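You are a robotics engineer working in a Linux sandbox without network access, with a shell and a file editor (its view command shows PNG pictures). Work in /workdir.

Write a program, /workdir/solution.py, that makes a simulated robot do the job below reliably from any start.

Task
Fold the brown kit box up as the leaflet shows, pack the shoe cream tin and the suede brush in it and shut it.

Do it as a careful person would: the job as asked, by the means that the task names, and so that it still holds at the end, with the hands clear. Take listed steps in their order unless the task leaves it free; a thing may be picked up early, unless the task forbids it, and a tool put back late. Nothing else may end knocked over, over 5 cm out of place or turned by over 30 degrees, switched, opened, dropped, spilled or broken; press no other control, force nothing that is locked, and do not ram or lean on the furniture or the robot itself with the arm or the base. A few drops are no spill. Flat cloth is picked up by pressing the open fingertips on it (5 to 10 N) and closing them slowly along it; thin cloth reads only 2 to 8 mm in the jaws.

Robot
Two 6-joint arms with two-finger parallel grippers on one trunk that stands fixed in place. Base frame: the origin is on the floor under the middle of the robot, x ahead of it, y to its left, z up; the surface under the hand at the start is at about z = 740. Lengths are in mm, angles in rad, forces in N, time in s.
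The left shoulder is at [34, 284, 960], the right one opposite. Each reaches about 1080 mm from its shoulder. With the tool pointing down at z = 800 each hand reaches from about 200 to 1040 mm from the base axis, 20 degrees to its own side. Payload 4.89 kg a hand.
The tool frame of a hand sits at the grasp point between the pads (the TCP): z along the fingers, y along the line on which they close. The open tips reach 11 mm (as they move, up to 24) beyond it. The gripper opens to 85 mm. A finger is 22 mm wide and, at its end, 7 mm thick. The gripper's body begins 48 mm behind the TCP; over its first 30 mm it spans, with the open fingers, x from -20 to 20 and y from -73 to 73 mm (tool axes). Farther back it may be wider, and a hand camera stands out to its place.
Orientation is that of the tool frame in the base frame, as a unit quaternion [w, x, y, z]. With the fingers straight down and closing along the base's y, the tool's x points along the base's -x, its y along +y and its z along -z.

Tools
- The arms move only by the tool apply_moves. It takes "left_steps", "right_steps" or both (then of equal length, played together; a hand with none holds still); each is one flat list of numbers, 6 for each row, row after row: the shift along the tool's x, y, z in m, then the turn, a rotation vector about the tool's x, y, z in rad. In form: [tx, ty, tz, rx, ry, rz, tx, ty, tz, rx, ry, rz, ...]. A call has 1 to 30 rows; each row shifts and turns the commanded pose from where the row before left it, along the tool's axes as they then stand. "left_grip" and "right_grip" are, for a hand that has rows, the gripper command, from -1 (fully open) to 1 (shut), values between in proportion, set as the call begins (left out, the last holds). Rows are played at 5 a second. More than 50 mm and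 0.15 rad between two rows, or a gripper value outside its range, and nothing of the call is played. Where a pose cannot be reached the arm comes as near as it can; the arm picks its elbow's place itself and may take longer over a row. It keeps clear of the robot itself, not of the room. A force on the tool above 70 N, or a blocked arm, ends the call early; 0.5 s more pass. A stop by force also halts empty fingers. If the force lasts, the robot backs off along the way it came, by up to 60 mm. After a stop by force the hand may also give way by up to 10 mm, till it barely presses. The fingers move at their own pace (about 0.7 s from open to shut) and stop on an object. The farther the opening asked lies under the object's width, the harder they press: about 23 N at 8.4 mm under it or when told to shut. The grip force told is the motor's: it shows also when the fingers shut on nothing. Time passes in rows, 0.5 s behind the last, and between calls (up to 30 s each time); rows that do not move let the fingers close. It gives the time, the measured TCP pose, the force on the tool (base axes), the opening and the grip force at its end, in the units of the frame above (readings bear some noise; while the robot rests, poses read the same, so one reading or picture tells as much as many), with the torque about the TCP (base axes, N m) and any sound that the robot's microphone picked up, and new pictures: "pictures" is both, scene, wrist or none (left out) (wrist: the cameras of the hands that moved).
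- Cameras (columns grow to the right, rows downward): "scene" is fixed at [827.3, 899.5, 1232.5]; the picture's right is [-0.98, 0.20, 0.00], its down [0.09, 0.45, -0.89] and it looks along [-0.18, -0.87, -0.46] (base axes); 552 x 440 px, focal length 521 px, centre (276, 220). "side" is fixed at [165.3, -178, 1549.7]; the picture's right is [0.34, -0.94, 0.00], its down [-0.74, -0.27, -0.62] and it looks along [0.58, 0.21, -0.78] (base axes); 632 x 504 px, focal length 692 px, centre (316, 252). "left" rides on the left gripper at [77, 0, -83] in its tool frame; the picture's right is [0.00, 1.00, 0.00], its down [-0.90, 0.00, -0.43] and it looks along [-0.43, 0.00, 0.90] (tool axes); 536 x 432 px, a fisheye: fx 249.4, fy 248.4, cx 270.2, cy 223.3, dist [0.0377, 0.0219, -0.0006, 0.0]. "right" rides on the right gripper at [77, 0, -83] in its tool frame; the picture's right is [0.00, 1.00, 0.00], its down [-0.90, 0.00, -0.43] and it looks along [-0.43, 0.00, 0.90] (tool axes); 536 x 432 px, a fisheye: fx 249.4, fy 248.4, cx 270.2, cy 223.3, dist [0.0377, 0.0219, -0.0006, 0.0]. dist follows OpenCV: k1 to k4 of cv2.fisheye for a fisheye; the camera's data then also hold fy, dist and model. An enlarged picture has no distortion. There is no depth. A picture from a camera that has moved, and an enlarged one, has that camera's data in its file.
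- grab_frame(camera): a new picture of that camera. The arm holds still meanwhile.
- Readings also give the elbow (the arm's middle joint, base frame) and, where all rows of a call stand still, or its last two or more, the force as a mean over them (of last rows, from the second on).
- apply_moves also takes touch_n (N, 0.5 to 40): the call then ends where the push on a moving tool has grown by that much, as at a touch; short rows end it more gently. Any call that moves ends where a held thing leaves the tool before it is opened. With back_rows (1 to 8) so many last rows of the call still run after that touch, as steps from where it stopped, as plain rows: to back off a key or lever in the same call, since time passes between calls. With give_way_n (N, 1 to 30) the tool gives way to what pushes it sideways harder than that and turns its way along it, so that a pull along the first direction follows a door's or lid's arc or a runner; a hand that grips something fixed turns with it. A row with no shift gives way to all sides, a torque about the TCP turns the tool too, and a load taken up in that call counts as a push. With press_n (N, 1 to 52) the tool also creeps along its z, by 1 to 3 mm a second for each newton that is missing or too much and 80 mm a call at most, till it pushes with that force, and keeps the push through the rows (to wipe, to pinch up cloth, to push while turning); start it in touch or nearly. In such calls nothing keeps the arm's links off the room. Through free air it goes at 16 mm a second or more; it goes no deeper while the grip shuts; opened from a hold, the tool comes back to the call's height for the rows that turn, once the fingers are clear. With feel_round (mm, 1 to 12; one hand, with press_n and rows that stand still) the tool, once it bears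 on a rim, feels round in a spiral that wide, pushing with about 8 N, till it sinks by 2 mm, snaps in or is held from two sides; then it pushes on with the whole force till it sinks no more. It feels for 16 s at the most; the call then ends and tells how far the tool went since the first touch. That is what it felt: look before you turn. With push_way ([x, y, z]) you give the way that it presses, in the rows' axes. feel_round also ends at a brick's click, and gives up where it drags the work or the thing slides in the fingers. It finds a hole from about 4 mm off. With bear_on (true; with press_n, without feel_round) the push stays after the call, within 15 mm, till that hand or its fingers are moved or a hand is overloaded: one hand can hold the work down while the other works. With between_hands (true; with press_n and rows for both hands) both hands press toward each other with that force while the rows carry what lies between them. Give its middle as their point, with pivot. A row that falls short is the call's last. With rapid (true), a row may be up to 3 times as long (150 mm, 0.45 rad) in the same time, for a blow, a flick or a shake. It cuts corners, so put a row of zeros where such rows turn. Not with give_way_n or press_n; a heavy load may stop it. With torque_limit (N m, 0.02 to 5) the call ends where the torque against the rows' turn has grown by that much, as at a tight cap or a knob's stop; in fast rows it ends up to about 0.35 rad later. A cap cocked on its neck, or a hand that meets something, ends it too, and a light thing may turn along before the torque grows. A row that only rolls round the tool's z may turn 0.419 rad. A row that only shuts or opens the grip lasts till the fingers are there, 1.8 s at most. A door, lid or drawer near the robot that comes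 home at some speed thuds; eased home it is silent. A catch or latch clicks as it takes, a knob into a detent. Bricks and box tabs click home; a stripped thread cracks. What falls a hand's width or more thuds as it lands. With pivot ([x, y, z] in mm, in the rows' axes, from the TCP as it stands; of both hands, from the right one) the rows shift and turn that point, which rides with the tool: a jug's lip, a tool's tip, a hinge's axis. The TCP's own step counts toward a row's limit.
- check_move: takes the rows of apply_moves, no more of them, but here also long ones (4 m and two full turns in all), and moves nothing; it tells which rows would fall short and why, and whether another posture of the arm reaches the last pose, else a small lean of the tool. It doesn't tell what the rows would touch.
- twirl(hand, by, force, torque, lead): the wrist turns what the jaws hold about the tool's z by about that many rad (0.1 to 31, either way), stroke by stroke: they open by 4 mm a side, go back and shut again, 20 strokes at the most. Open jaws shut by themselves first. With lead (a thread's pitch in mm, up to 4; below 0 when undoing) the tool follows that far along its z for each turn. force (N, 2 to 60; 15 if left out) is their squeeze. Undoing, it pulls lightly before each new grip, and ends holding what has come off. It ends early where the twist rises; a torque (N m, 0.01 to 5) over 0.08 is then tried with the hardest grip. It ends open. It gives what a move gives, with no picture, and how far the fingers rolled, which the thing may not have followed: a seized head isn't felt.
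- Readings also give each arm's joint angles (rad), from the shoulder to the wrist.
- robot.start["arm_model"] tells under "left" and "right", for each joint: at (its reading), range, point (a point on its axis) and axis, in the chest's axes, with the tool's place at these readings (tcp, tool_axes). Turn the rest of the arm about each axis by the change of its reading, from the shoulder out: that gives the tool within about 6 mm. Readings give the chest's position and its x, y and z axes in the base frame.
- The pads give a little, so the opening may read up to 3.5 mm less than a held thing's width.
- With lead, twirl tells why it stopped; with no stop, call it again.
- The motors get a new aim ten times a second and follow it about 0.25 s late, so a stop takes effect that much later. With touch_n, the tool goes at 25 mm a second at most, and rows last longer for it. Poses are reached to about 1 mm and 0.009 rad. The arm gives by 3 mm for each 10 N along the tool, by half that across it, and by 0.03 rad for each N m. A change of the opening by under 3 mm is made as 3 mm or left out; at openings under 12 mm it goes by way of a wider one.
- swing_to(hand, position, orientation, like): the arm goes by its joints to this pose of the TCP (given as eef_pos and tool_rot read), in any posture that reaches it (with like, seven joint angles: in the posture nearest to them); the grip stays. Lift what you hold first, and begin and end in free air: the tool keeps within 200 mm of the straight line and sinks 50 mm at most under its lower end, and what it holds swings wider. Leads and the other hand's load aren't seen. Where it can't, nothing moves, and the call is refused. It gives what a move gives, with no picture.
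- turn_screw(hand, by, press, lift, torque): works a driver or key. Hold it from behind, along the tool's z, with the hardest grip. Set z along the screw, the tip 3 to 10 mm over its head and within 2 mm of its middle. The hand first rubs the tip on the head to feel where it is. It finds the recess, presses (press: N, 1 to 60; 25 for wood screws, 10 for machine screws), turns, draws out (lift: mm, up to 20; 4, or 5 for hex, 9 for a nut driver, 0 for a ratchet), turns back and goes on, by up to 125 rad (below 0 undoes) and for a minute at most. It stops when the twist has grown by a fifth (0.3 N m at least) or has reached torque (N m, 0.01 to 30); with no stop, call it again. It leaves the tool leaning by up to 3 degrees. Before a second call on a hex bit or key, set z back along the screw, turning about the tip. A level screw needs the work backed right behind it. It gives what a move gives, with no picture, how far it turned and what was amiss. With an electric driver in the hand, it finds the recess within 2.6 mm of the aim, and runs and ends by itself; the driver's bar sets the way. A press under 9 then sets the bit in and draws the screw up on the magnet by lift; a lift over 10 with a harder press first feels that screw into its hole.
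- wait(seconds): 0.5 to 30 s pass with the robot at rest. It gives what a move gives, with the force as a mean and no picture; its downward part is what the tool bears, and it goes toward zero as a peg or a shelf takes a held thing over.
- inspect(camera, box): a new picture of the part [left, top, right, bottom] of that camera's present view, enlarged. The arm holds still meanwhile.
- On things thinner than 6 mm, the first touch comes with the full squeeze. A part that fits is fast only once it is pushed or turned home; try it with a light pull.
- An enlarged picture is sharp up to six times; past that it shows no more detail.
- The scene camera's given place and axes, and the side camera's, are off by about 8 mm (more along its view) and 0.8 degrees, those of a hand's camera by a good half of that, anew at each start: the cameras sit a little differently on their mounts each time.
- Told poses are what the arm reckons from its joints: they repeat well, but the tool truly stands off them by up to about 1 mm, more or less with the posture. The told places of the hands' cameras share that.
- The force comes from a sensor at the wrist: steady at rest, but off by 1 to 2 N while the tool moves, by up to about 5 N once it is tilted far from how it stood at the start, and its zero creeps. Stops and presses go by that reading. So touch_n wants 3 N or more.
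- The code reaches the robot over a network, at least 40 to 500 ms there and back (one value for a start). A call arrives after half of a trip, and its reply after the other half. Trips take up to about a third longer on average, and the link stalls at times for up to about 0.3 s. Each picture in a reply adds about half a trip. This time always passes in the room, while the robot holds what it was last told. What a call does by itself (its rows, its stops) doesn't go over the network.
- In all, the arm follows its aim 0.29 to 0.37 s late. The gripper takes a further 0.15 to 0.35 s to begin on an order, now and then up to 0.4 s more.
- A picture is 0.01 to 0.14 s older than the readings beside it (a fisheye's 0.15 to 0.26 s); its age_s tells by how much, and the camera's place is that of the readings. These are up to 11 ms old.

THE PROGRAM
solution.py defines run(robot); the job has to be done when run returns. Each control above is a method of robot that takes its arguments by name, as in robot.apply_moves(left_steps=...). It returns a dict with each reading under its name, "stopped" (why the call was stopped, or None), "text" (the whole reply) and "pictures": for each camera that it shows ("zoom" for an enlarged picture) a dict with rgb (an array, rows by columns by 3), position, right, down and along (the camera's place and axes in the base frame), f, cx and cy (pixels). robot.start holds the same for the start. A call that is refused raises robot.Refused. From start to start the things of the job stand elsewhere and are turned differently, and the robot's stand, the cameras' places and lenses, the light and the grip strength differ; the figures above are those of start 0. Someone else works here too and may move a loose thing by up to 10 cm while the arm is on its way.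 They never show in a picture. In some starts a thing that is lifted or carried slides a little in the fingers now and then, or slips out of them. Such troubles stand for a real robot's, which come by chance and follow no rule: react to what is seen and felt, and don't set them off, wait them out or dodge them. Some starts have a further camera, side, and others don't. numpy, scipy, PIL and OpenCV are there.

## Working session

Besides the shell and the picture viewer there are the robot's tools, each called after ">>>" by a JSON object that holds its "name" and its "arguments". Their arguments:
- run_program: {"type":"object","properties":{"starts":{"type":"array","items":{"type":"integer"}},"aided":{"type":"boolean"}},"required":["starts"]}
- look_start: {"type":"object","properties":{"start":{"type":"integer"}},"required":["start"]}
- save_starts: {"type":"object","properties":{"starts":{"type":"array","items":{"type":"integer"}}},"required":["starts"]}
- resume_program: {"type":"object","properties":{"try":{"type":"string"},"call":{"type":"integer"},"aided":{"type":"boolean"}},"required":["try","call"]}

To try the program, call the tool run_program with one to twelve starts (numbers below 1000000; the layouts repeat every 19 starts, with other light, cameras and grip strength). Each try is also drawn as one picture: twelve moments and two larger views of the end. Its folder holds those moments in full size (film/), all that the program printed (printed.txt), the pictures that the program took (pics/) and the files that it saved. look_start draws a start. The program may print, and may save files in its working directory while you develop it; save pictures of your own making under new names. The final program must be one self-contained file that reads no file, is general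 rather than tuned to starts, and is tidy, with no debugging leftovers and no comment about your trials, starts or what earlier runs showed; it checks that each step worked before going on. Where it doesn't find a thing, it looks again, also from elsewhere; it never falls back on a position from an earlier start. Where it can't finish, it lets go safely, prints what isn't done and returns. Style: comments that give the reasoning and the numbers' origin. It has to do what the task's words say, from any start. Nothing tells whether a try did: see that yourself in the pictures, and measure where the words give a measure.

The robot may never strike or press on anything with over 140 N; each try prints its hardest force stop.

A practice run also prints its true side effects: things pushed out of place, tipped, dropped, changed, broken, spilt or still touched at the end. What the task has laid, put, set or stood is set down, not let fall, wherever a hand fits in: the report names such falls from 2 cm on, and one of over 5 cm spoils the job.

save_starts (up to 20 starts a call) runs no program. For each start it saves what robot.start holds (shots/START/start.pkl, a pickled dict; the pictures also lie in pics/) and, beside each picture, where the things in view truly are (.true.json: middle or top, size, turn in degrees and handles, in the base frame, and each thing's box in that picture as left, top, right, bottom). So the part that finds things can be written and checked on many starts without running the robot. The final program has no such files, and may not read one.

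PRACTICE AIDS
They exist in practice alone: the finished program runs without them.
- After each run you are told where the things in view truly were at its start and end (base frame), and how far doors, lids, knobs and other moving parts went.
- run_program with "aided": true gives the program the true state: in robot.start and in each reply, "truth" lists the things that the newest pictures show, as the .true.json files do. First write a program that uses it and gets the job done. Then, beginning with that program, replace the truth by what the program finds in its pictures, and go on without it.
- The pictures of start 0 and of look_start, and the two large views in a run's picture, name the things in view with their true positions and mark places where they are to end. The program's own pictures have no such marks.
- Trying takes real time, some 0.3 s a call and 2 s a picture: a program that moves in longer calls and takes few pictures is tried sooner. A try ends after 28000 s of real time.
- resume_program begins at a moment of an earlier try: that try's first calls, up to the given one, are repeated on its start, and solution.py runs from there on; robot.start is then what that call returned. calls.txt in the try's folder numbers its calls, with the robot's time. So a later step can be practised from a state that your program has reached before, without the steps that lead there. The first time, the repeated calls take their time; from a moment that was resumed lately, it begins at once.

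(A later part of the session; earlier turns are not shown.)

View /workdir/tmp/scenes0.png

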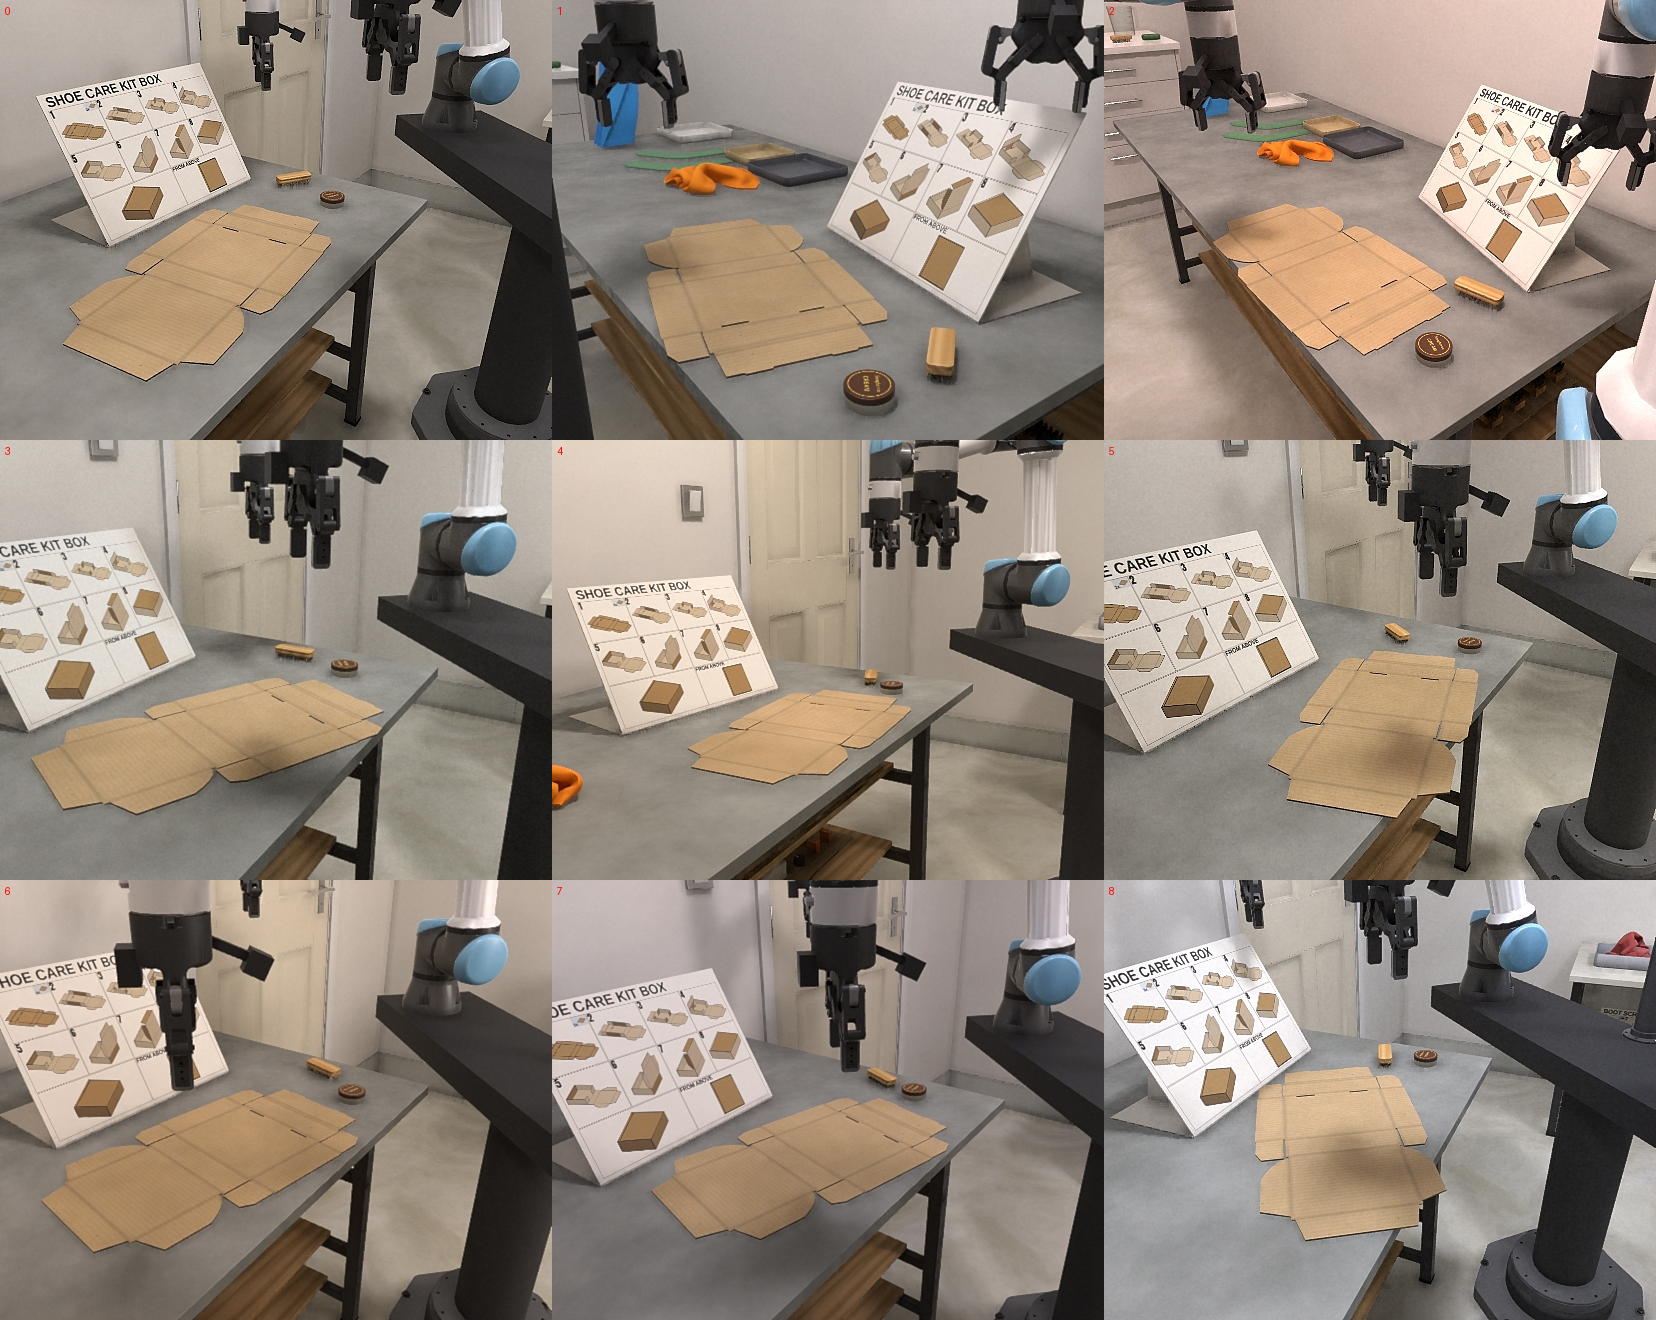

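View /workdir/tmp/scenes1.png

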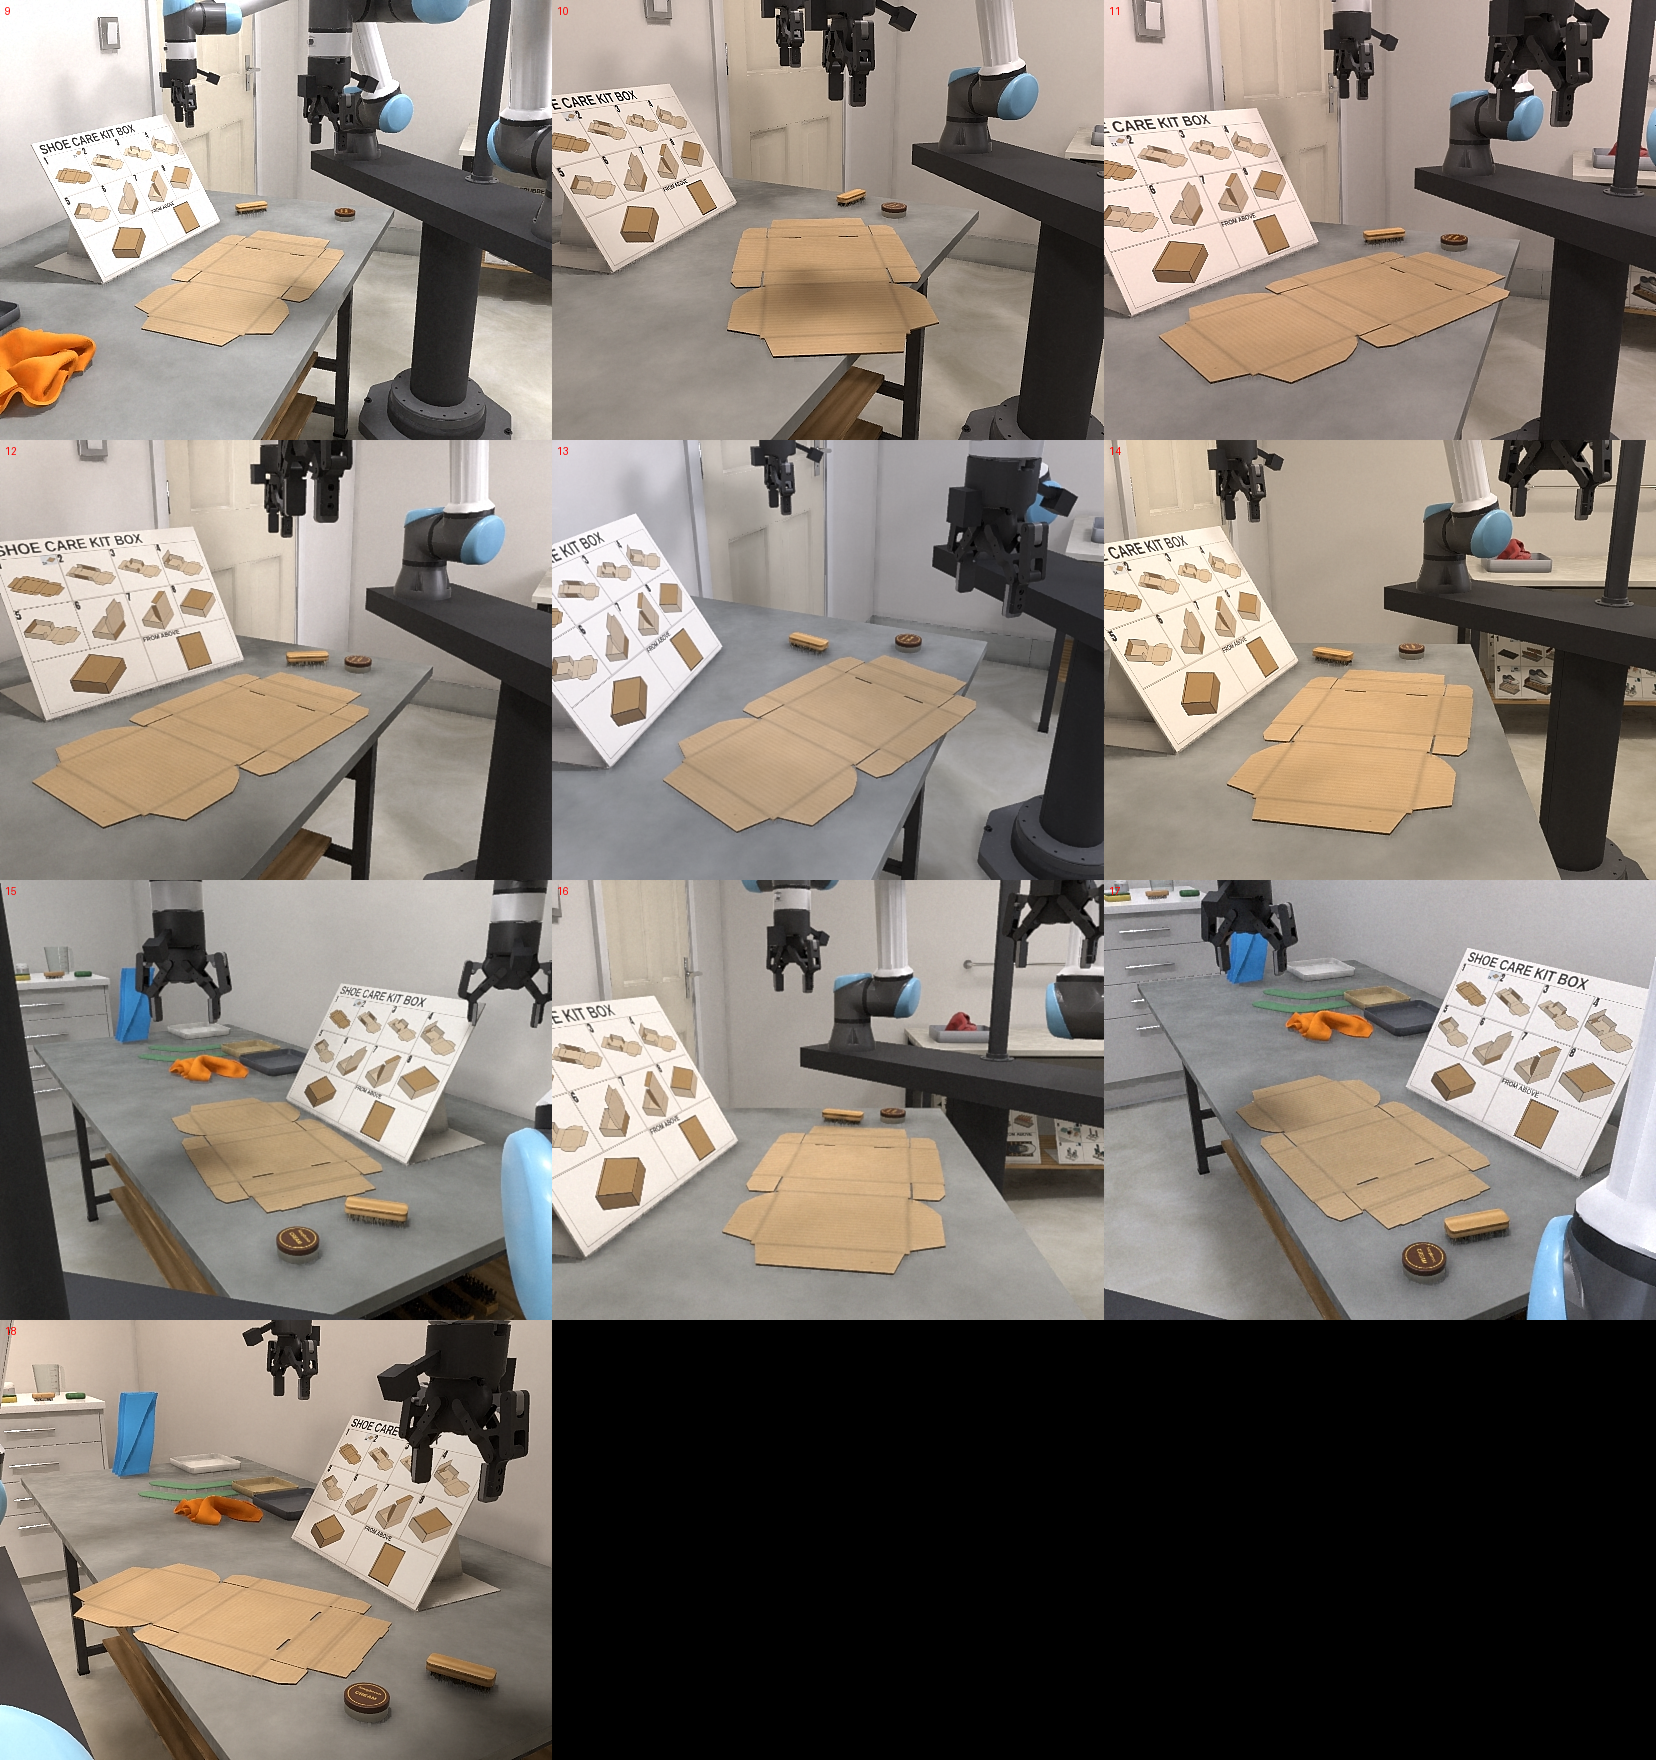

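```bash
cd /workdir; python3 -c "
import json,pickle,glob,numpy as np
for s in range(19):
    T={}
    for f in glob.glob(f'shots/{s}/pics/*.true.json'):
        for t in json.load(open(f))['things']: T[t['name']]=t
    d=pickle.load(open(f'shots/{s}/start.pkl','rb'))
    b=T['brown kit box']
    print(s,list(d['pictures']),'chest',d['chest position'], 'L',d['left_eef_pos'],'R',d['right_eef_pos'])
    for n in ['brown kit box','brown kit box inside','shoe cream tin','suede brush','leaflet']:
        t=T.get(n)
        if t: print('    ',n,t.get('centre',t.get('top')),t['size'],t['yaw'])
    print('    ',[n for n in T if n not in ['brown kit box','brown kit box inside','shoe cream tin','suede brush','leaflet'] and not n.startswith('brown')], len(T))
"
```

```text
0 ['scene', 'right', 'left', 'side'] chest [0.2, -0.0, 960.0] L [525.2, 196.0, 1072.3] R [623.5, -282.7, 974.6]
     brown kit box [744.0, 85.0, 741.0] [193.0, 163.0, 3.0] -39.0
     brown kit box inside [746.0, 86.0, 743.0] [166.0, 126.0] -39.0
     shoe cream tin [503.0, -90.0, 750.0] [54.0, 54.0, 21.0] -163.0
     suede brush [561.0, -218.0, 752.0] [85.0, 30.0, 24.0] -169.0
     leaflet [879.0, -190.0, 873.0] [420.0, 193.0, 265.0] -138.0
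     [] 15
1 ['scene', 'right', 'left', 'side'] chest [0.0, 0.0, 960.0] L [590.0, 292.6, 987.9] R [609.4, -240.9, 1017.4]
     brown kit box [572.0, 124.0, 741.0] [193.0, 163.0, 3.0] -59.0
     brown kit box inside [573.0, 125.0, 743.0] [166.0, 126.0] -59.0
     shoe cream tin [348.0, -55.0, 750.0] [54.0, 54.0, 21.0] -171.0
     suede brush [432.0, -131.0, 752.0] [85.0, 30.0, 24.0] 176.0
     leaflet [754.0, -131.0, 873.0] [420.0, 193.0, 265.0] -143.0
     [] 16
2 ['scene', 'right', 'left', 'side'] chest [-0.1, 0.1, 960.2] L [672.4, 262.4, 992.5] R [563.4, -347.3, 975.7]
     brown kit box [599.0, 46.0, 741.0] [193.0, 163.0, 3.0] -42.0
     brown kit box inside [600.0, 47.0, 743.0] [166.0, 126.0] -42.0
     shoe cream tin [423.0, -133.0, 750.0] [54.0, 54.0, 21.0] -153.0
     suede brush [574.0, -201.0, 752.0] [85.0, 30.0, 24.0] -119.0
     leaflet [830.0, -258.0, 873.0] [420.0, 193.0, 265.0] -149.0
     [] 16
3 ['scene', 'right', 'left', 'side'] chest [-0.1, -0.0, 960.0] L [593.7, 152.2, 1021.2] R [555.7, -281.3, 998.0]
     brown kit box [630.0, 25.0, 741.0] [193.0, 163.0, 3.0] -69.0
     brown kit box inside [631.0, 26.0, 743.0] [166.0, 126.0] -69.0
     shoe cream tin [416.0, -151.0, 750.0] [54.0, 54.0, 21.0] -99.0
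     suede brush [484.0, -266.0, 752.0] [85.0, 30.0, 24.0] 136.0
     leaflet [902.0, -233.0, 873.0] [420.0, 193.0, 265.0] -134.0
     [] 16
4 ['scene', 'right', 'left', 'side'] chest [0.1, 0.1, 960.0] L [584.3, 210.6, 1056.0] R [531.1, -181.3, 1031.9]
     brown kit box [746.0, 65.0, 741.0] [193.0, 163.0, 3.0] -41.0
     brown kit box inside [747.0, 66.0, 743.0] [166.0, 126.0] -41.0
     shoe cream tin [542.0, -84.0, 750.0] [54.0, 54.0, 21.0] -118.0
     suede brush [559.0, -184.0, 752.0] [85.0, 30.0, 24.0] 67.0
     [] 14
5 ['scene', 'right', 'left', 'side'] chest [-0.2, 0.1, 959.9] L [684.9, 287.3, 1002.0] R [635.7, -268.2, 1048.4]
     brown kit box [700.0, 132.0, 741.0] [193.0, 163.0, 3.0] -28.0
     brown kit box inside [701.0, 134.0, 743.0] [166.0, 126.0] -28.0
     shoe cream tin [481.0, -33.0, 750.0] [54.0, 54.0, 21.0] -144.0
     suede brush [620.0, -144.0, 752.0] [85.0, 30.0, 24.0] -79.0
     [] 16
6 ['scene', 'right', 'left', 'side'] chest [0.0, 0.1, 960.0] L [719.1, 363.4, 1003.5] R [563.3, -242.0, 1077.4]
     brown kit box [620.0, 88.0, 741.0] [193.0, 163.0, 3.0] -55.0
     brown kit box inside [622.0, 89.0, 743.0] [166.0, 126.0] -55.0
     shoe cream tin [395.0, -33.0, 750.0] [54.0, 54.0, 21.0] -147.0
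     suede brush [420.0, -164.0, 752.0] [85.0, 30.0, 24.0] -61.0
     leaflet [843.0, -138.0, 873.0] [420.0, 193.0, 265.0] -138.0
     [] 16
7 ['scene', 'right', 'left', 'side'] chest [0.1, 0.1, 959.9] L [656.4, 242.1, 993.6] R [618.9, -411.1, 1051.7]
     brown kit box [624.0, 24.0, 741.0] [193.0, 163.0, 3.0] -58.0
     brown kit box inside [626.0, 25.0, 743.0] [166.0, 126.0] -58.0
     shoe cream tin [435.0, -154.0, 750.0] [54.0, 54.0, 21.0] -134.0
     suede brush [486.0, -241.0, 752.0] [85.0, 30.0, 24.0] -68.0
     [] 16
8 ['scene', 'right', 'left', 'side'] chest [0.1, 0.0, 960.1] L [584.5, 107.4, 1046.7] R [684.7, -380.6, 1042.3]
     brown kit box [627.0, -33.0, 741.0] [193.0, 163.0, 3.0] -12.0
     brown kit box inside [627.0, -31.0, 743.0] [166.0, 126.0] -12.0
     shoe cream tin [369.0, -175.0, 750.0] [54.0, 54.0, 21.0] -132.0
     suede brush [448.0, -224.0, 752.0] [85.0, 30.0, 24.0] 68.0
     leaflet [806.0, -257.0, 873.0] [420.0, 193.0, 265.0] -134.0
     [] 16
9 ['scene', 'right', 'left', 'side'] chest [-0.1, 0.0, 959.8] L [583.8, 309.0, 1020.5] R [692.5, -232.9, 988.5]
     brown kit box [656.0, 168.0, 741.0] [193.0, 163.0, 3.0] -47.0
     brown kit box inside [657.0, 169.0, 743.0] [166.0, 126.0] -47.0
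     shoe cream tin [341.0, -22.0, 750.0] [54.0, 54.0, 21.0] -121.0
     suede brush [538.0, -175.0, 752.0] [85.0, 30.0, 24.0] -1.0
     leaflet [868.0, -74.0, 873.0] [420.0, 193.0, 265.0] -142.0
     [] 16
10 ['scene', 'right', 'left', 'side'] chest [0.0, -0.0, 960.0] L [652.9, 233.2, 1017.0] R [634.0, -176.4, 1053.7]
     brown kit box [652.0, 113.0, 741.0] [193.0, 163.0, 3.0] -13.0
     brown kit box inside [653.0, 115.0, 743.0] [166.0, 126.0] -13.0
     shoe cream tin [443.0, -56.0, 750.0] [54.0, 54.0, 21.0] -157.0
     suede brush [498.0, -171.0, 752.0] [85.0, 30.0, 24.0] 35.0
     [] 16
11 ['scene', 'right', 'left', 'side'] chest [-0.0, 0.0, 959.9] L [559.2, 399.0, 1026.6] R [540.6, -148.2, 1034.1]
     brown kit box [626.0, 165.0, 741.0] [193.0, 163.0, 3.0] -75.0
     brown kit box inside [627.0, 165.0, 743.0] [166.0, 126.0] -75.0
     shoe cream tin [402.0, 22.0, 750.0] [54.0, 54.0, 21.0] -144.0
     suede brush [507.0, -76.0, 752.0] [85.0, 30.0, 24.0] -6.0
     leaflet [862.0, -92.0, 873.0] [420.0, 193.0, 265.0] -148.0
     [] 16
12 ['scene', 'right', 'left', 'side'] chest [0.1, 0.1, 959.9] L [661.3, 373.1, 1076.8] R [540.7, -150.5, 1007.6]
     brown kit box [662.0, 108.0, 741.0] [193.0, 163.0, 3.0] -55.0
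     brown kit box inside [663.0, 109.0, 743.0] [166.0, 126.0] -55.0
     shoe cream tin [406.0, -55.0, 750.0] [54.0, 54.0, 21.0] -131.0
     suede brush [493.0, -112.0, 752.0] [85.0, 30.0, 24.0] 170.0
     leaflet [843.0, -141.0, 873.0] [420.0, 193.0, 265.0] -150.0
     [] 16
13 ['scene', 'right', 'left', 'side'] chest [0.1, -0.0, 960.1] L [659.3, 382.9, 999.2] R [706.8, -291.5, 992.2]
     brown kit box [711.0, 156.0, 741.0] [193.0, 163.0, 3.0] -62.0
     brown kit box inside [713.0, 156.0, 743.0] [166.0, 126.0] -62.0
     shoe cream tin [524.0, -30.0, 750.0] [54.0, 54.0, 21.0] -145.0
     suede brush [713.0, -100.0, 752.0] [85.0, 30.0, 24.0] -55.0
     [] 16
14 ['scene', 'right', 'left', 'side'] chest [0.2, 0.1, 959.9] L [588.9, 217.4, 1054.2] R [682.4, -400.4, 1024.3]
     brown kit box [697.0, 6.0, 741.0] [193.0, 163.0, 3.0] -53.0
     brown kit box inside [698.0, 7.0, 743.0] [166.0, 126.0] -53.0
     shoe cream tin [445.0, -166.0, 750.0] [54.0, 54.0, 21.0] -126.0
     suede brush [588.0, -245.0, 752.0] [85.0, 30.0, 24.0] 109.0
     leaflet [872.0, -255.0, 873.0] [420.0, 193.0, 265.0] -148.0
     [] 16
15 ['scene', 'right', 'left', 'side'] chest [0.1, 0.0, 960.0] L [528.8, 185.8, 1002.9] R [691.4, -298.6, 984.3]
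     brown kit box [622.0, 68.0, 741.0] [193.0, 163.0, 3.0] -54.0
     brown kit box inside [623.0, 69.0, 743.0] [166.0, 126.0] -54.0
     shoe cream tin [335.0, -33.0, 750.0] [54.0, 54.0, 21.0] -142.0
     suede brush [436.0, -123.0, 752.0] [85.0, 30.0, 24.0] 87.0
     leaflet [842.0, -91.0, 873.0] [420.0, 193.0, 265.0] -138.0
     [] 16
16 ['scene', 'right', 'left', 'side'] chest [0.0, -0.2, 960.0] L [527.3, 406.8, 1066.0] R [544.6, -132.5, 1012.5]
     brown kit box [681.0, 167.0, 741.0] [193.0, 163.0, 3.0] -51.0
     brown kit box inside [682.0, 168.0, 743.0] [166.0, 126.0] -51.0
     shoe cream tin [439.0, 59.0, 750.0] [54.0, 54.0, 21.0] -159.0
     suede brush [524.0, -5.0, 752.0] [85.0, 30.0, 24.0] -64.0
     [] 14
17 ['scene', 'right', 'left', 'side'] chest [0.1, 0.0, 960.0] L [606.2, 250.9, 1034.6] R [667.3, -398.8, 1052.4]
     brown kit box [608.0, 62.0, 741.0] [193.0, 163.0, 3.0] -40.0
     brown kit box inside [609.0, 63.0, 743.0] [166.0, 126.0] -40.0
     shoe cream tin [356.0, -87.0, 750.0] [54.0, 54.0, 21.0] -150.0
     suede brush [445.0, -137.0, 752.0] [85.0, 30.0, 24.0] 124.0
     leaflet [822.0, -153.0, 873.0] [420.0, 193.0, 265.0] -126.0
     [] 16
18 ['scene', 'right', 'left', 'side'] chest [-0.1, 0.1, 960.0] L [686.1, 401.4, 1066.6] R [534.3, -169.4, 1023.2]
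     brown kit box [480.0, 155.0, 741.0] [193.0, 163.0, 3.0] 31.0
     brown kit box inside [479.0, 157.0, 743.0] [166.0, 126.0] 31.0
     shoe cream tin [479.0, -120.0, 750.0] [54.0, 54.0, 21.0] -63.0
     suede brush [623.0, -130.0, 752.0] [85.0, 30.0, 24.0] -62.0
     leaflet [819.0, 258.0, 873.0] [420.0, 193.0, 265.0] -93.0
     [] 15
```

```bash
cd /workdir; cat > solution.py <<'EOF'
import numpy as np, pickle
from PIL import Image
def run(robot):
    print([m for m in dir(robot) if not m.startswith('_')])
    for i,b in enumerate([[30,55,260,255],[50,90,150,160],[130,70,230,140],[60,135,160,200],[140,110,240,180],[90,150,250,240]]):
        r=robot.inspect(camera='scene',box=b)
        print(r['text'])
    for i,b in enumerate([[110,100,420,390],[200,240,420,390],[110,100,300,260],[400,20,600,200]]):
        r=robot.inspect(camera='side',box=b)
    print(r.keys())
    import os
    print(os.getcwd(), os.listdir('.'))
EOF
```

```text
(no output)
```

>>> {"name": "run_program", "arguments": {"starts": [0], "aided": true}}

```text
start 0: the program ran to its end; ended at 4 s after 10 calls; force stops 0; side effects: none; picture: runs/002_start0/film.png
truly, at the start (base frame, mm): brown kit box middle [744.0, 85.0, 741.0], turned -39.0 degrees; shoe cream tin middle [503.0, -90.0, 750.0], turned -163.0 degrees; brown kit box inside top [746.0, 86.0, 743.0], turned -39.0 degrees; suede brush middle [561.0, -218.0, 752.0], turned -169.0 degrees; leaflet middle [879.0, -190.0, 873.0], turned -138.0 degrees; brown kit box inner wall middle [641.0, -43.0, 741.0], turned to -0.0 degrees (shut 90.0, open 0.0); brown kit box right front ear middle [771.0, -76.0, 741.0], turned to -0.0 degrees (shut 90.0, open 0.0); brown kit box wall top middle [659.0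, -21.0, 741.0], turned to -0.0 degrees (shut 90.0, open 0.0); brown kit box left side middle [650.0, 162.0, 741.0], turned to 0.0 degrees (shut 90.0, open 0.0); brown kit box left front ear middle [582.0, 78.0, 741.0], turned to -0.0 degrees (shut 90.0, open 0.0); brown kit box front wall middle [677.0, 2.0, 741.0], turned to -0.0 degrees (shut 90.0, open 0.0); brown kit box left back ear middle [717.0, 245.0, 741.0], turned to 0.0 degrees (shut 90.0, open 0.0); brown kit box right side middle [839.0, 8.0, 741.0], turned to 0.0 degrees (shut 90.0, open 0.0); brown kit box back wall middle [812.0, 168.0, 741.0], turned to -0.0 degrees (shut 90.0, open 0.0); brown kit box left lid wing middle [792.0, 320.0, 741.0], turned to 0.0 degrees (shut 90.0, open 0.0)
truly, at the end (base frame, mm): brown kit box middle [744.0, 85.0, 741.0], turned -39.0 degrees; shoe cream tin middle [503.0, -90.0, 750.0], turned -163.0 degrees; brown kit box inside top [746.0, 86.0, 743.0], turned -39.0 degrees; suede brush middle [561.0, -218.0, 752.0], turned -169.0 degrees; leaflet middle [879.0, -190.0, 873.0], turned -138.0 degrees; brown kit box inner wall middle [641.0, -43.0, 741.0], turned to -0.0 degrees (shut 90.0, open 0.0); brown kit box right front ear middle [771.0, -76.0, 741.0], turned to -0.0 degrees (shut 90.0, open 0.0); brown kit box wall top middle [659.0, -21.0, 741.0], turned to -0.0 degrees (shut 90.0, open 0.0); brown kit box left side middle [650.0, 162.0, 741.0], turned to 0.0 degrees (shut 90.0, open 0.0); brown kit box left front ear middle [582.0, 78.0, 741.0], turned to -0.0 degrees (shut 90.0, open 0.0); brown kit box front wall middle [677.0, 2.0, 741.0], turned to -0.0 degrees (shut 90.0, open 0.0); brown kit box left back ear middle [717.0, 245.0, 741.0], turned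 to 0.0 degrees (shut 90.0, open 0.0); brown kit box right side middle [839.0, 8.0, 741.0], turned to 0.0 degrees (shut 90.0, open 0.0); brown kit box back wall middle [812.0, 168.0, 741.0], turned to -0.0 degrees (shut 90.0, open 0.0); brown kit box left lid wing middle [792.0, 320.0, 741.0], turned to 0.0 degrees (shut 90.0, open 0.0)
truly, parts that move: brown kit box inner wall turns from 90 (shut) to 0 (open) degrees: -0 at the start, -0 to -0 on the way, -0 at the end; brown kit box right front ear turns from 90 (shut) to 0 (open) degrees: -0 at the start, -0 to -0 on the way, -0 at the end; brown kit box wall top turns from 90 (shut) to 0 (open) degrees: -0 at the start, -0 to -0 on the way, -0 at the end; brown kit box left side turns from 90 (shut) to 0 (open) degrees: 0 at the start, 0 to 0 on the way, 0 at the end; brown kit box left front ear turns from 90 (shut) to 0 (open) degrees: -0 at the start, -0 to -0 on the way, -0 at the end; brown kit box front wall turns from 90 (shut) to 0 (open) degrees: -0 at the start, -0 to -0 on the way, -0 at the end; brown kit box left back ear turns from 90 (shut) to 0 (open) degrees: 0 at the start, 0 to 0 on the way, 0 at the end; brown kit box right side turns from 90 (shut) to 0 (open) degrees: 0 at the start, 0 to 0 on the way, 0 at the end
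['Refused', 'start']
2.20 times; it has an f, cx and cy of its own
5.52 times; it has an f, cx and cy of its own
5.52 times; it has an f, cx and cy of its own
5.52 times; it has an f, cx and cy of its own
5.52 times; it has an f, cx and cy of its own
3.45 times; it has an f, cx and cy of its own
dict_keys(['stopped', 'text', '2.80 times; it has an f, cx and cy of its own', 'truth', 'pictures'])
/workdir/runs/002_start0 ['.link', 'solution.py', 'printed.txt', 'pics']
```

```bash
cd /workdir; ls runs/002_start0 runs/002_start0/pics; cat runs/002_start0/calls.txt; python3 -c "
from PIL import Image
import glob
fs=sorted(glob.glob('runs/002_start0/pics/*zoom*.png'))
for f in fs: print(f, Image.open(f).size)
W=Image.new('RGB',(552*3,480*2))
for i,f in enumerate(fs[:6]):
    W.paste(Image.open(f),(552*(i%3),480*(i//3)))
W.save('tmp/a.png')
W=Image.new('RGB',(640*2,600*2))
for i,f in enumerate(fs[6:]):
    W.paste(Image.open(f),(640*(i%2),600*(i//2)))
W.save('tmp/b.png')
"
```

```text
runs/002_start0:
calls.txt
film
film.png
pics
printed.txt
solution.py

runs/002_start0/pics:
000_left.json
000_left.png
000_right.json
000_right.png
000_scene.json
000_scene.png
000_side.json
000_side.png
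001_zoom.json
001_zoom.png
002_zoom.json
002_zoom.png
003_zoom.json
003_zoom.png
004_zoom.json
004_zoom.png
005_zoom.json
005_zoom.png
006_zoom.json
006_zoom.png
007_zoom.json
007_zoom.png
008_zoom.json
008_zoom.png
009_zoom.json
009_zoom.png
010_zoom.json
010_zoom.png
1 0.2 s inspect
2 0.6 s inspect
3 0.9 s inspect
4 1.3 s inspect
5 1.7 s inspect
6 2.0 s inspect
7 2.4 s inspect
8 2.9 s inspect
9 3.3 s inspect
10 3.7 s inspect
runs/002_start0/pics/001_zoom.png (552, 440)
runs/002_start0/pics/002_zoom.png (552, 440)
runs/002_start0/pics/003_zoom.png (552, 440)
runs/002_start0/pics/004_zoom.png (552, 440)
runs/002_start0/pics/005_zoom.png (552, 440)
runs/002_start0/pics/006_zoom.png (552, 440)
runs/002_start0/pics/007_zoom.png (632, 504)
runs/002_start0/pics/008_zoom.png (632, 504)
runs/002_start0/pics/009_zoom.png (632, 504)
runs/002_start0/pics/010_zoom.png (632, 504)
```

View /workdir/tmp/a.png

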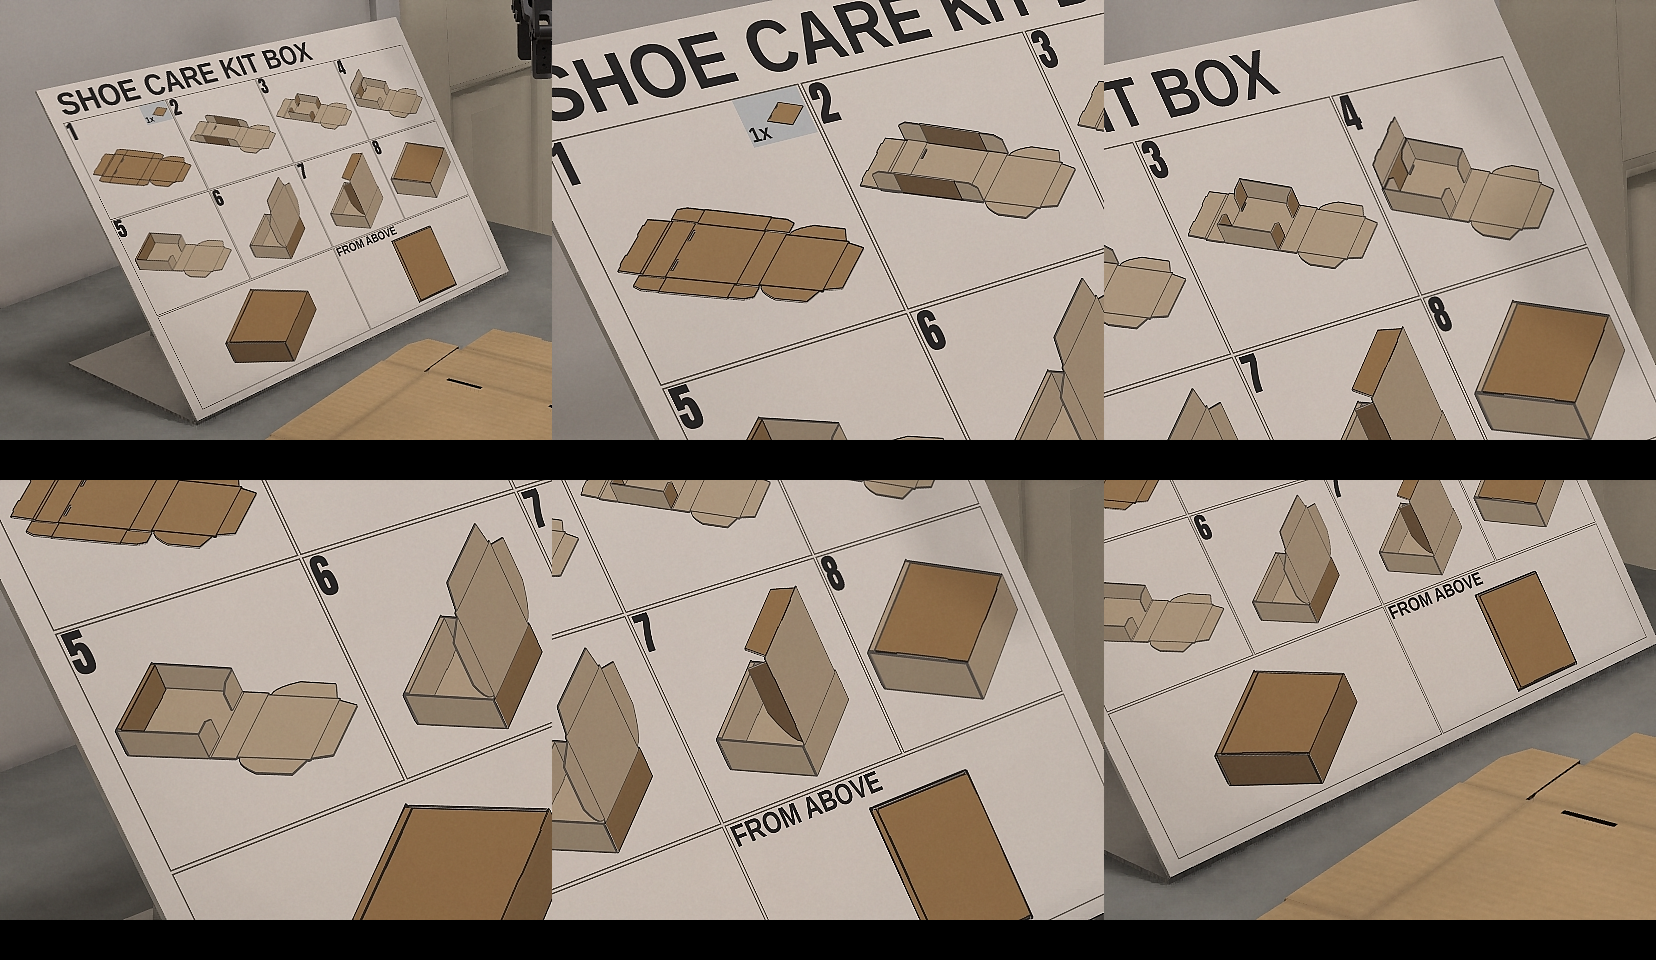

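View /workdir/tmp/b.png

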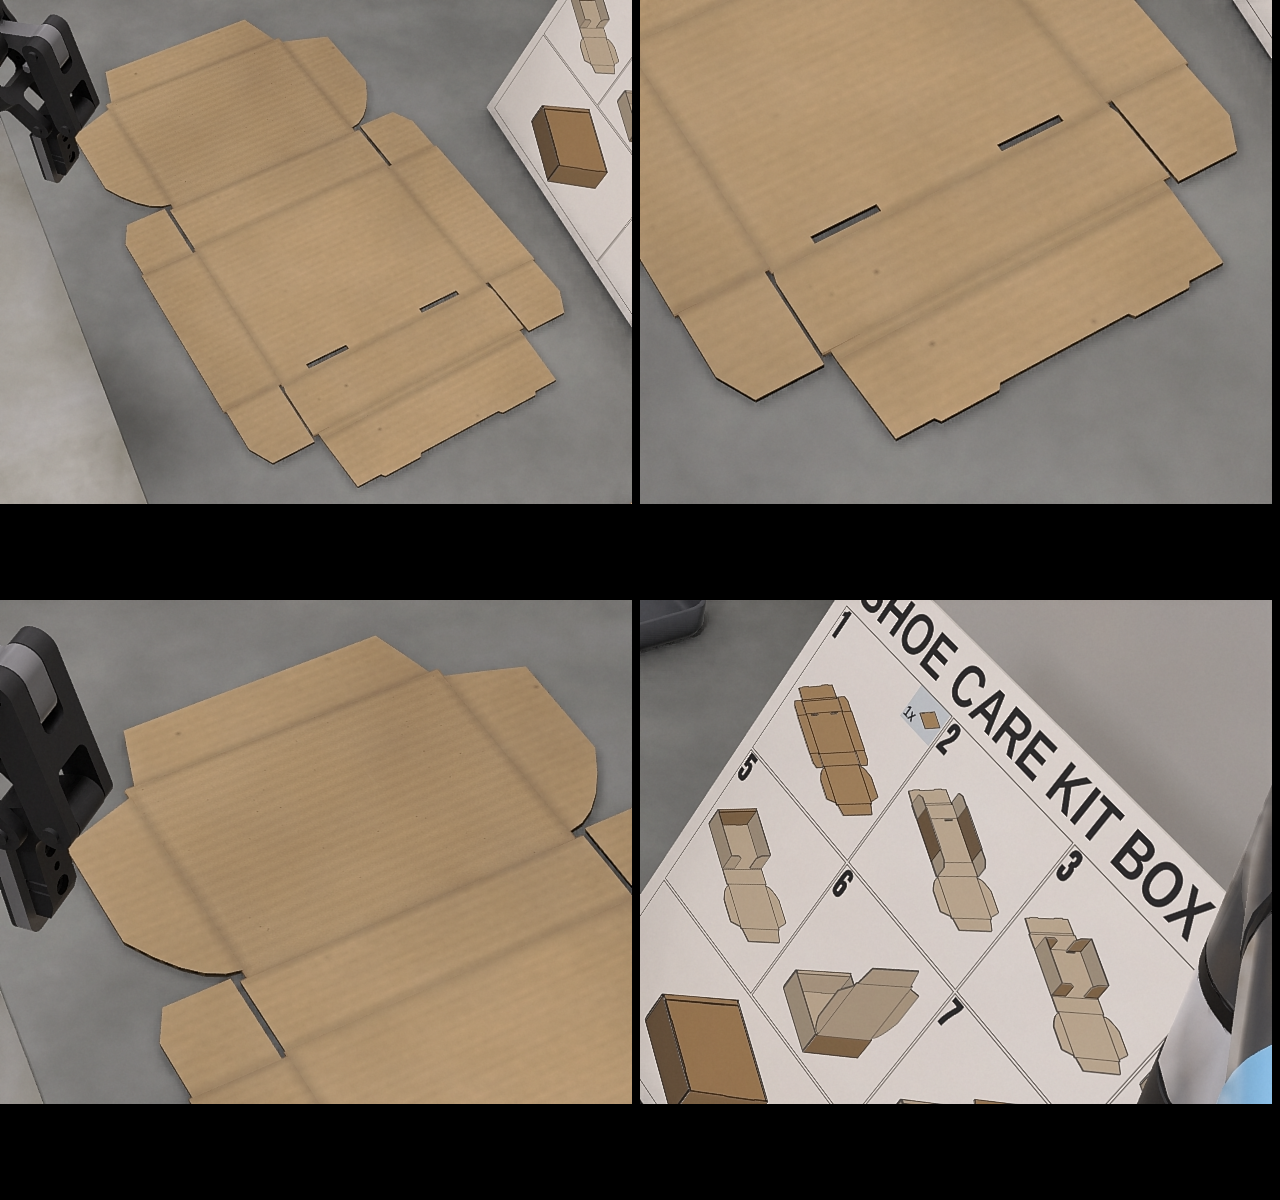

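```bash
cd /workdir; cat > tmp/geo.py <<'EOF'
import json,pickle,glob,numpy as np
from collections import defaultdict
acc=defaultdict(list)
for s in range(19):
    T={}
    for f in glob.glob(f'shots/{s}/pics/*.true.json'):
        for t in json.load(open(f))['things']: T[t['name']]=t
    b=T['brown kit box']
    c=np.array(b['centre'])
    # refine yaw from the parts
    d=np.array(T['brown kit box right side']['centre'])-np.array(T['brown kit box left side']['centre']) if 'brown kit box right side' in T else None
    a=np.radians(b['yaw']) if d is None else np.arctan2(d[1],d[0])
    R=np.array([[np.cos(a),-np.sin(a),0],[np.sin(a),np.cos(a),0],[0,0,1]])
    out=[]
    for n,t in T.items():
        if 'pivot' in t:
            acc[n,'pivot'].append(R.T@(np.array(t['pivot'])-c))
            acc[n,'centre'].append(R.T@(np.array(t['centre'])-c))
            if 'handles' in t: acc[n,'h'].append(R.T@(np.array(t['handles'][0])-c))
            acc[n,'so'].append(t['shut_open'])
        elif n in('leaflet','shoe cream tin','suede brush'):
            out.append((n[:5],np.round(R.T@(np.array(t['centre'])-c))[:2].tolist(), round((t['yaw']-np.degrees(a)+180)%360-180)))
    print(s,np.round(np.degrees(a)),out)
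for k,v in sorted(acc.items()): print(k,len(v),np.round(np.mean(v,0),1),np.round(np.std(v,0),1))
EOF
python3 tmp/geo.py
```

```text
0 -39.0 [('shoe ', [-76.0, -288.0], -124), ('suede', [50.0, -350.0], -130), ('leafl', [278.0, -128.0], -99)]
1 -59.0 [('shoe ', [38.0, -284.0], -112), ('suede', [146.0, -251.0], -125), ('leafl', [312.0, 25.0], -84)]
2 -42.0 [('shoe ', [-11.0, -251.0], -111), ('suede', [147.0, -200.0], -77), ('leafl', [375.0, -71.0], -107)]
3 -69.0 [('shoe ', [89.0, -263.0], -30), ('suede', [220.0, -240.0], -155), ('leafl', [338.0, 163.0], -65)]
4 -41.0 [('shoe ', [-56.0, -246.0], -77), ('suede', [22.0, -311.0], 108)]
5 -28.0 [('shoe ', [-116.0, -249.0], -116), ('suede', [59.0, -281.0], -51)]
6 -55.0 [('shoe ', [-30.0, -254.0], -92), ('suede', [92.0, -308.0], -6), ('leafl', [313.0, 53.0], -83)]
7 -58.0 [('shoe ', [52.0, -254.0], -76), ('suede', [152.0, -257.0], -10)]
8 -12.0 [('shoe ', [-223.0, -193.0], -120), ('suede', [-135.0, -224.0], 80), ('leafl', [222.0, -182.0], -122)]
9 -47.0 [('shoe ', [-77.0, -360.0], -74), ('suede', [169.0, -321.0], 46), ('leafl', [322.0, -11.0], -95)]
10 -13.0 [('shoe ', [-165.0, -212.0], -144), ('suede', [-85.0, -312.0], 48)]
11 -75.0 [('shoe ', [78.0, -254.0], -69), ('suede', [201.0, -179.0], 69), ('leafl', [310.0, 159.0], -73)]
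12 -55.0 [('shoe ', [-13.0, -303.0], -76), ('suede', [83.0, -265.0], -135), ('leafl', [308.0, 5.0], -95)]
13 -62.0 [('shoe ', [79.0, -252.0], -83), ('suede', [228.0, -116.0], 7)]
14 -53.0 [('shoe ', [-14.0, -305.0], -73), ('suede', [135.0, -238.0], 162), ('leafl', [314.0, -17.0], -95)]
15 -53.0 [('shoe ', [-90.0, -290.0], -89), ('suede', [42.0, -263.0], 140), ('leafl', [259.0, 81.0], -85)]
16 -51.0 [('shoe ', [-67.0, -256.0], -108), ('suede', [36.0, -230.0], -13)]
17 -40.0 [('shoe ', [-97.0, -276.0], -110), ('suede', [3.0, -257.0], 164), ('leafl', [302.0, -27.0], -86)]
18 31.0 [('shoe ', [-142.0, -236.0], -94), ('suede', [-23.0, -318.0], -93), ('leafl', [344.0, -85.0], -124)]
('brown kit box back wall', 'centre') 19 [ -0.  107.2   0. ] [0.5 0.4 0. ]
('brown kit box back wall', 'pivot') 19 [-0.1 81.7  0. ] [0.4 0.4 0. ]
('brown kit box back wall', 'so') 19 [90.  0.] [0. 0.]
('brown kit box front wall', 'centre') 16 [-1.000e-01 -1.071e+02  0.000e+00] [0.4 0.4 0. ]
('brown kit box front wall', 'pivot') 16 [ -0.2 -81.7   0. ] [0.5 0.3 0. ]
('brown kit box front wall', 'so') 16 [90.  0.] [0. 0.]
('brown kit box inner wall', 'centre') 15 [  -0.  -164.5    0. ] [0.6 0.4 0. ]
('brown kit box inner wall', 'h') 15 [  -0.  -181.8    0. ] [0.6 0.4 0. ]
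('brown kit box inner wall', 'pivot') 15 [ 1.000e-01 -1.393e+02  0.000e+00] [0.6 0.5 0. ]
('brown kit box inner wall', 'so') 15 [90.  0.] [0. 0.]
('brown kit box left back ear', 'centre') 18 [-122.1  106.7    0. ] [0.5 0.6 0. ]
('brown kit box left back ear', 'h') 18 [-111.8  128.6    0. ] [0.6 0.6 0. ]
('brown kit box left back ear', 'pivot') 18 [-122.7   78.2    0. ] [0.5 0.5 0. ]
('brown kit box left back ear', 'so') 18 [90.  0.] [0. 0.]
('brown kit box left front ear', 'centre') 15 [-122.1 -107.6    0. ] [0.5 0.4 0. ]
('brown kit box left front ear', 'h') 15 [-112.  -130.2    0. ] [0.7 0.5 0. ]
('brown kit box left front ear', 'pivot') 15 [-122.8  -78.2    0. ] [0.5 0.5 0. ]
('brown kit box left front ear', 'so') 15 [90.  0.] [0. 0.]
('brown kit box left lid wing', 'centre') 18 [-111.7  212.6    0. ] [0.7 0.3 0. ]
('brown kit box left lid wing', 'h') 18 [-127.1  224.5    0. ] [0.7 0.6 0. ]
('brown kit box left lid wing', 'pivot') 18 [-92.  209.3   0. ] [0.8 0.4 0. ]
('brown kit box left lid wing', 'so') 18 [90.  0.] [0. 0.]
('brown kit box left side', 'centre') 19 [-1.224e+02 -1.000e-01  0.000e+00] [0.4 0.4 0. ]
('brown kit box left side', 'pivot') 19 [-96.6   0.    0. ] [0.4 0.5 0. ]
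('brown kit box left side', 'so') 19 [90.  0.] [0. 0.]
('brown kit box lid', 'centre') 15 [-1.000e-01  2.093e+02  0.000e+00] [0.7 0.5 0. ]
('brown kit box lid', 'pivot') 15 [-1.000e-01  1.327e+02  0.000e+00] [0.7 0.4 0. ]
('brown kit box lid', 'so') 15 [90.  0.] [0. 0.]
('brown kit box lid flap', 'centre') 9 [-3.000e-01  3.071e+02  0.000e+00] [1.1 0.4 0. ]
('brown kit box lid flap', 'h') 9 [-2.000e-01  3.206e+02  0.000e+00] [1.  0.4 0. ]
('brown kit box lid flap', 'pivot') 9 [-2.000e-01  2.858e+02  0.000e+00] [1.  0.4 0. ]
('brown kit box lid flap', 'so') 9 [90.  0.] [0. 0.]
('brown kit box right back ear', 'centre') 10 [122.  106.9   0. ] [0.4 0.5 0. ]
('brown kit box right back ear', 'h') 10 [117.7 128.8   0. ] [0.6 0.5 0. ]
('brown kit box right back ear', 'pivot') 10 [122.7  78.1   0. ] [0.4 0.6 0. ]
('brown kit box right back ear', 'so') 10 [90.  0.] [0. 0.]
('brown kit box right front ear', 'centre') 15 [ 122.1 -107.3    0. ] [0.5 0.6 0. ]
('brown kit box right front ear', 'h') 15 [ 117.8 -130.2    0. ] [0.6 0.5 0. ]
('brown kit box right front ear', 'pivot') 15 [122.5 -78.1   0. ] [0.4 0.6 0. ]
('brown kit box right front ear', 'so') 15 [90.  0.] [0. 0.]
('brown kit box right lid wing', 'centre') 9 [111.7 212.7   0. ] [0.8 0.5 0. ]
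('brown kit box right lid wing', 'h') 9 [126.8 224.4   0. ] [0.9 0.4 0. ]
('brown kit box right lid wing', 'pivot') 9 [ 91.9 209.7   0. ] [0.8 0.4 0. ]
('brown kit box right lid wing', 'so') 9 [90.  0.] [0. 0.]
('brown kit box right side', 'centre') 14 [122.1   0.    0. ] [0.4 0.3 0. ]
('brown kit box right side', 'pivot') 14 [96.4 -0.1  0. ] [0.3 0.4 0. ]
('brown kit box right side', 'so') 14 [90.  0.] [0. 0.]
('brown kit box wall top', 'centre') 17 [   0.  -136.2    0. ] [0.6 0.5 0. ]
('brown kit box wall top', 'pivot') 17 [ 1.000e-01 -1.327e+02  0.000e+00] [0.5 0.4 0. ]
('brown kit box wall top', 'so') 17 [90.  0.] [0. 0.]
```

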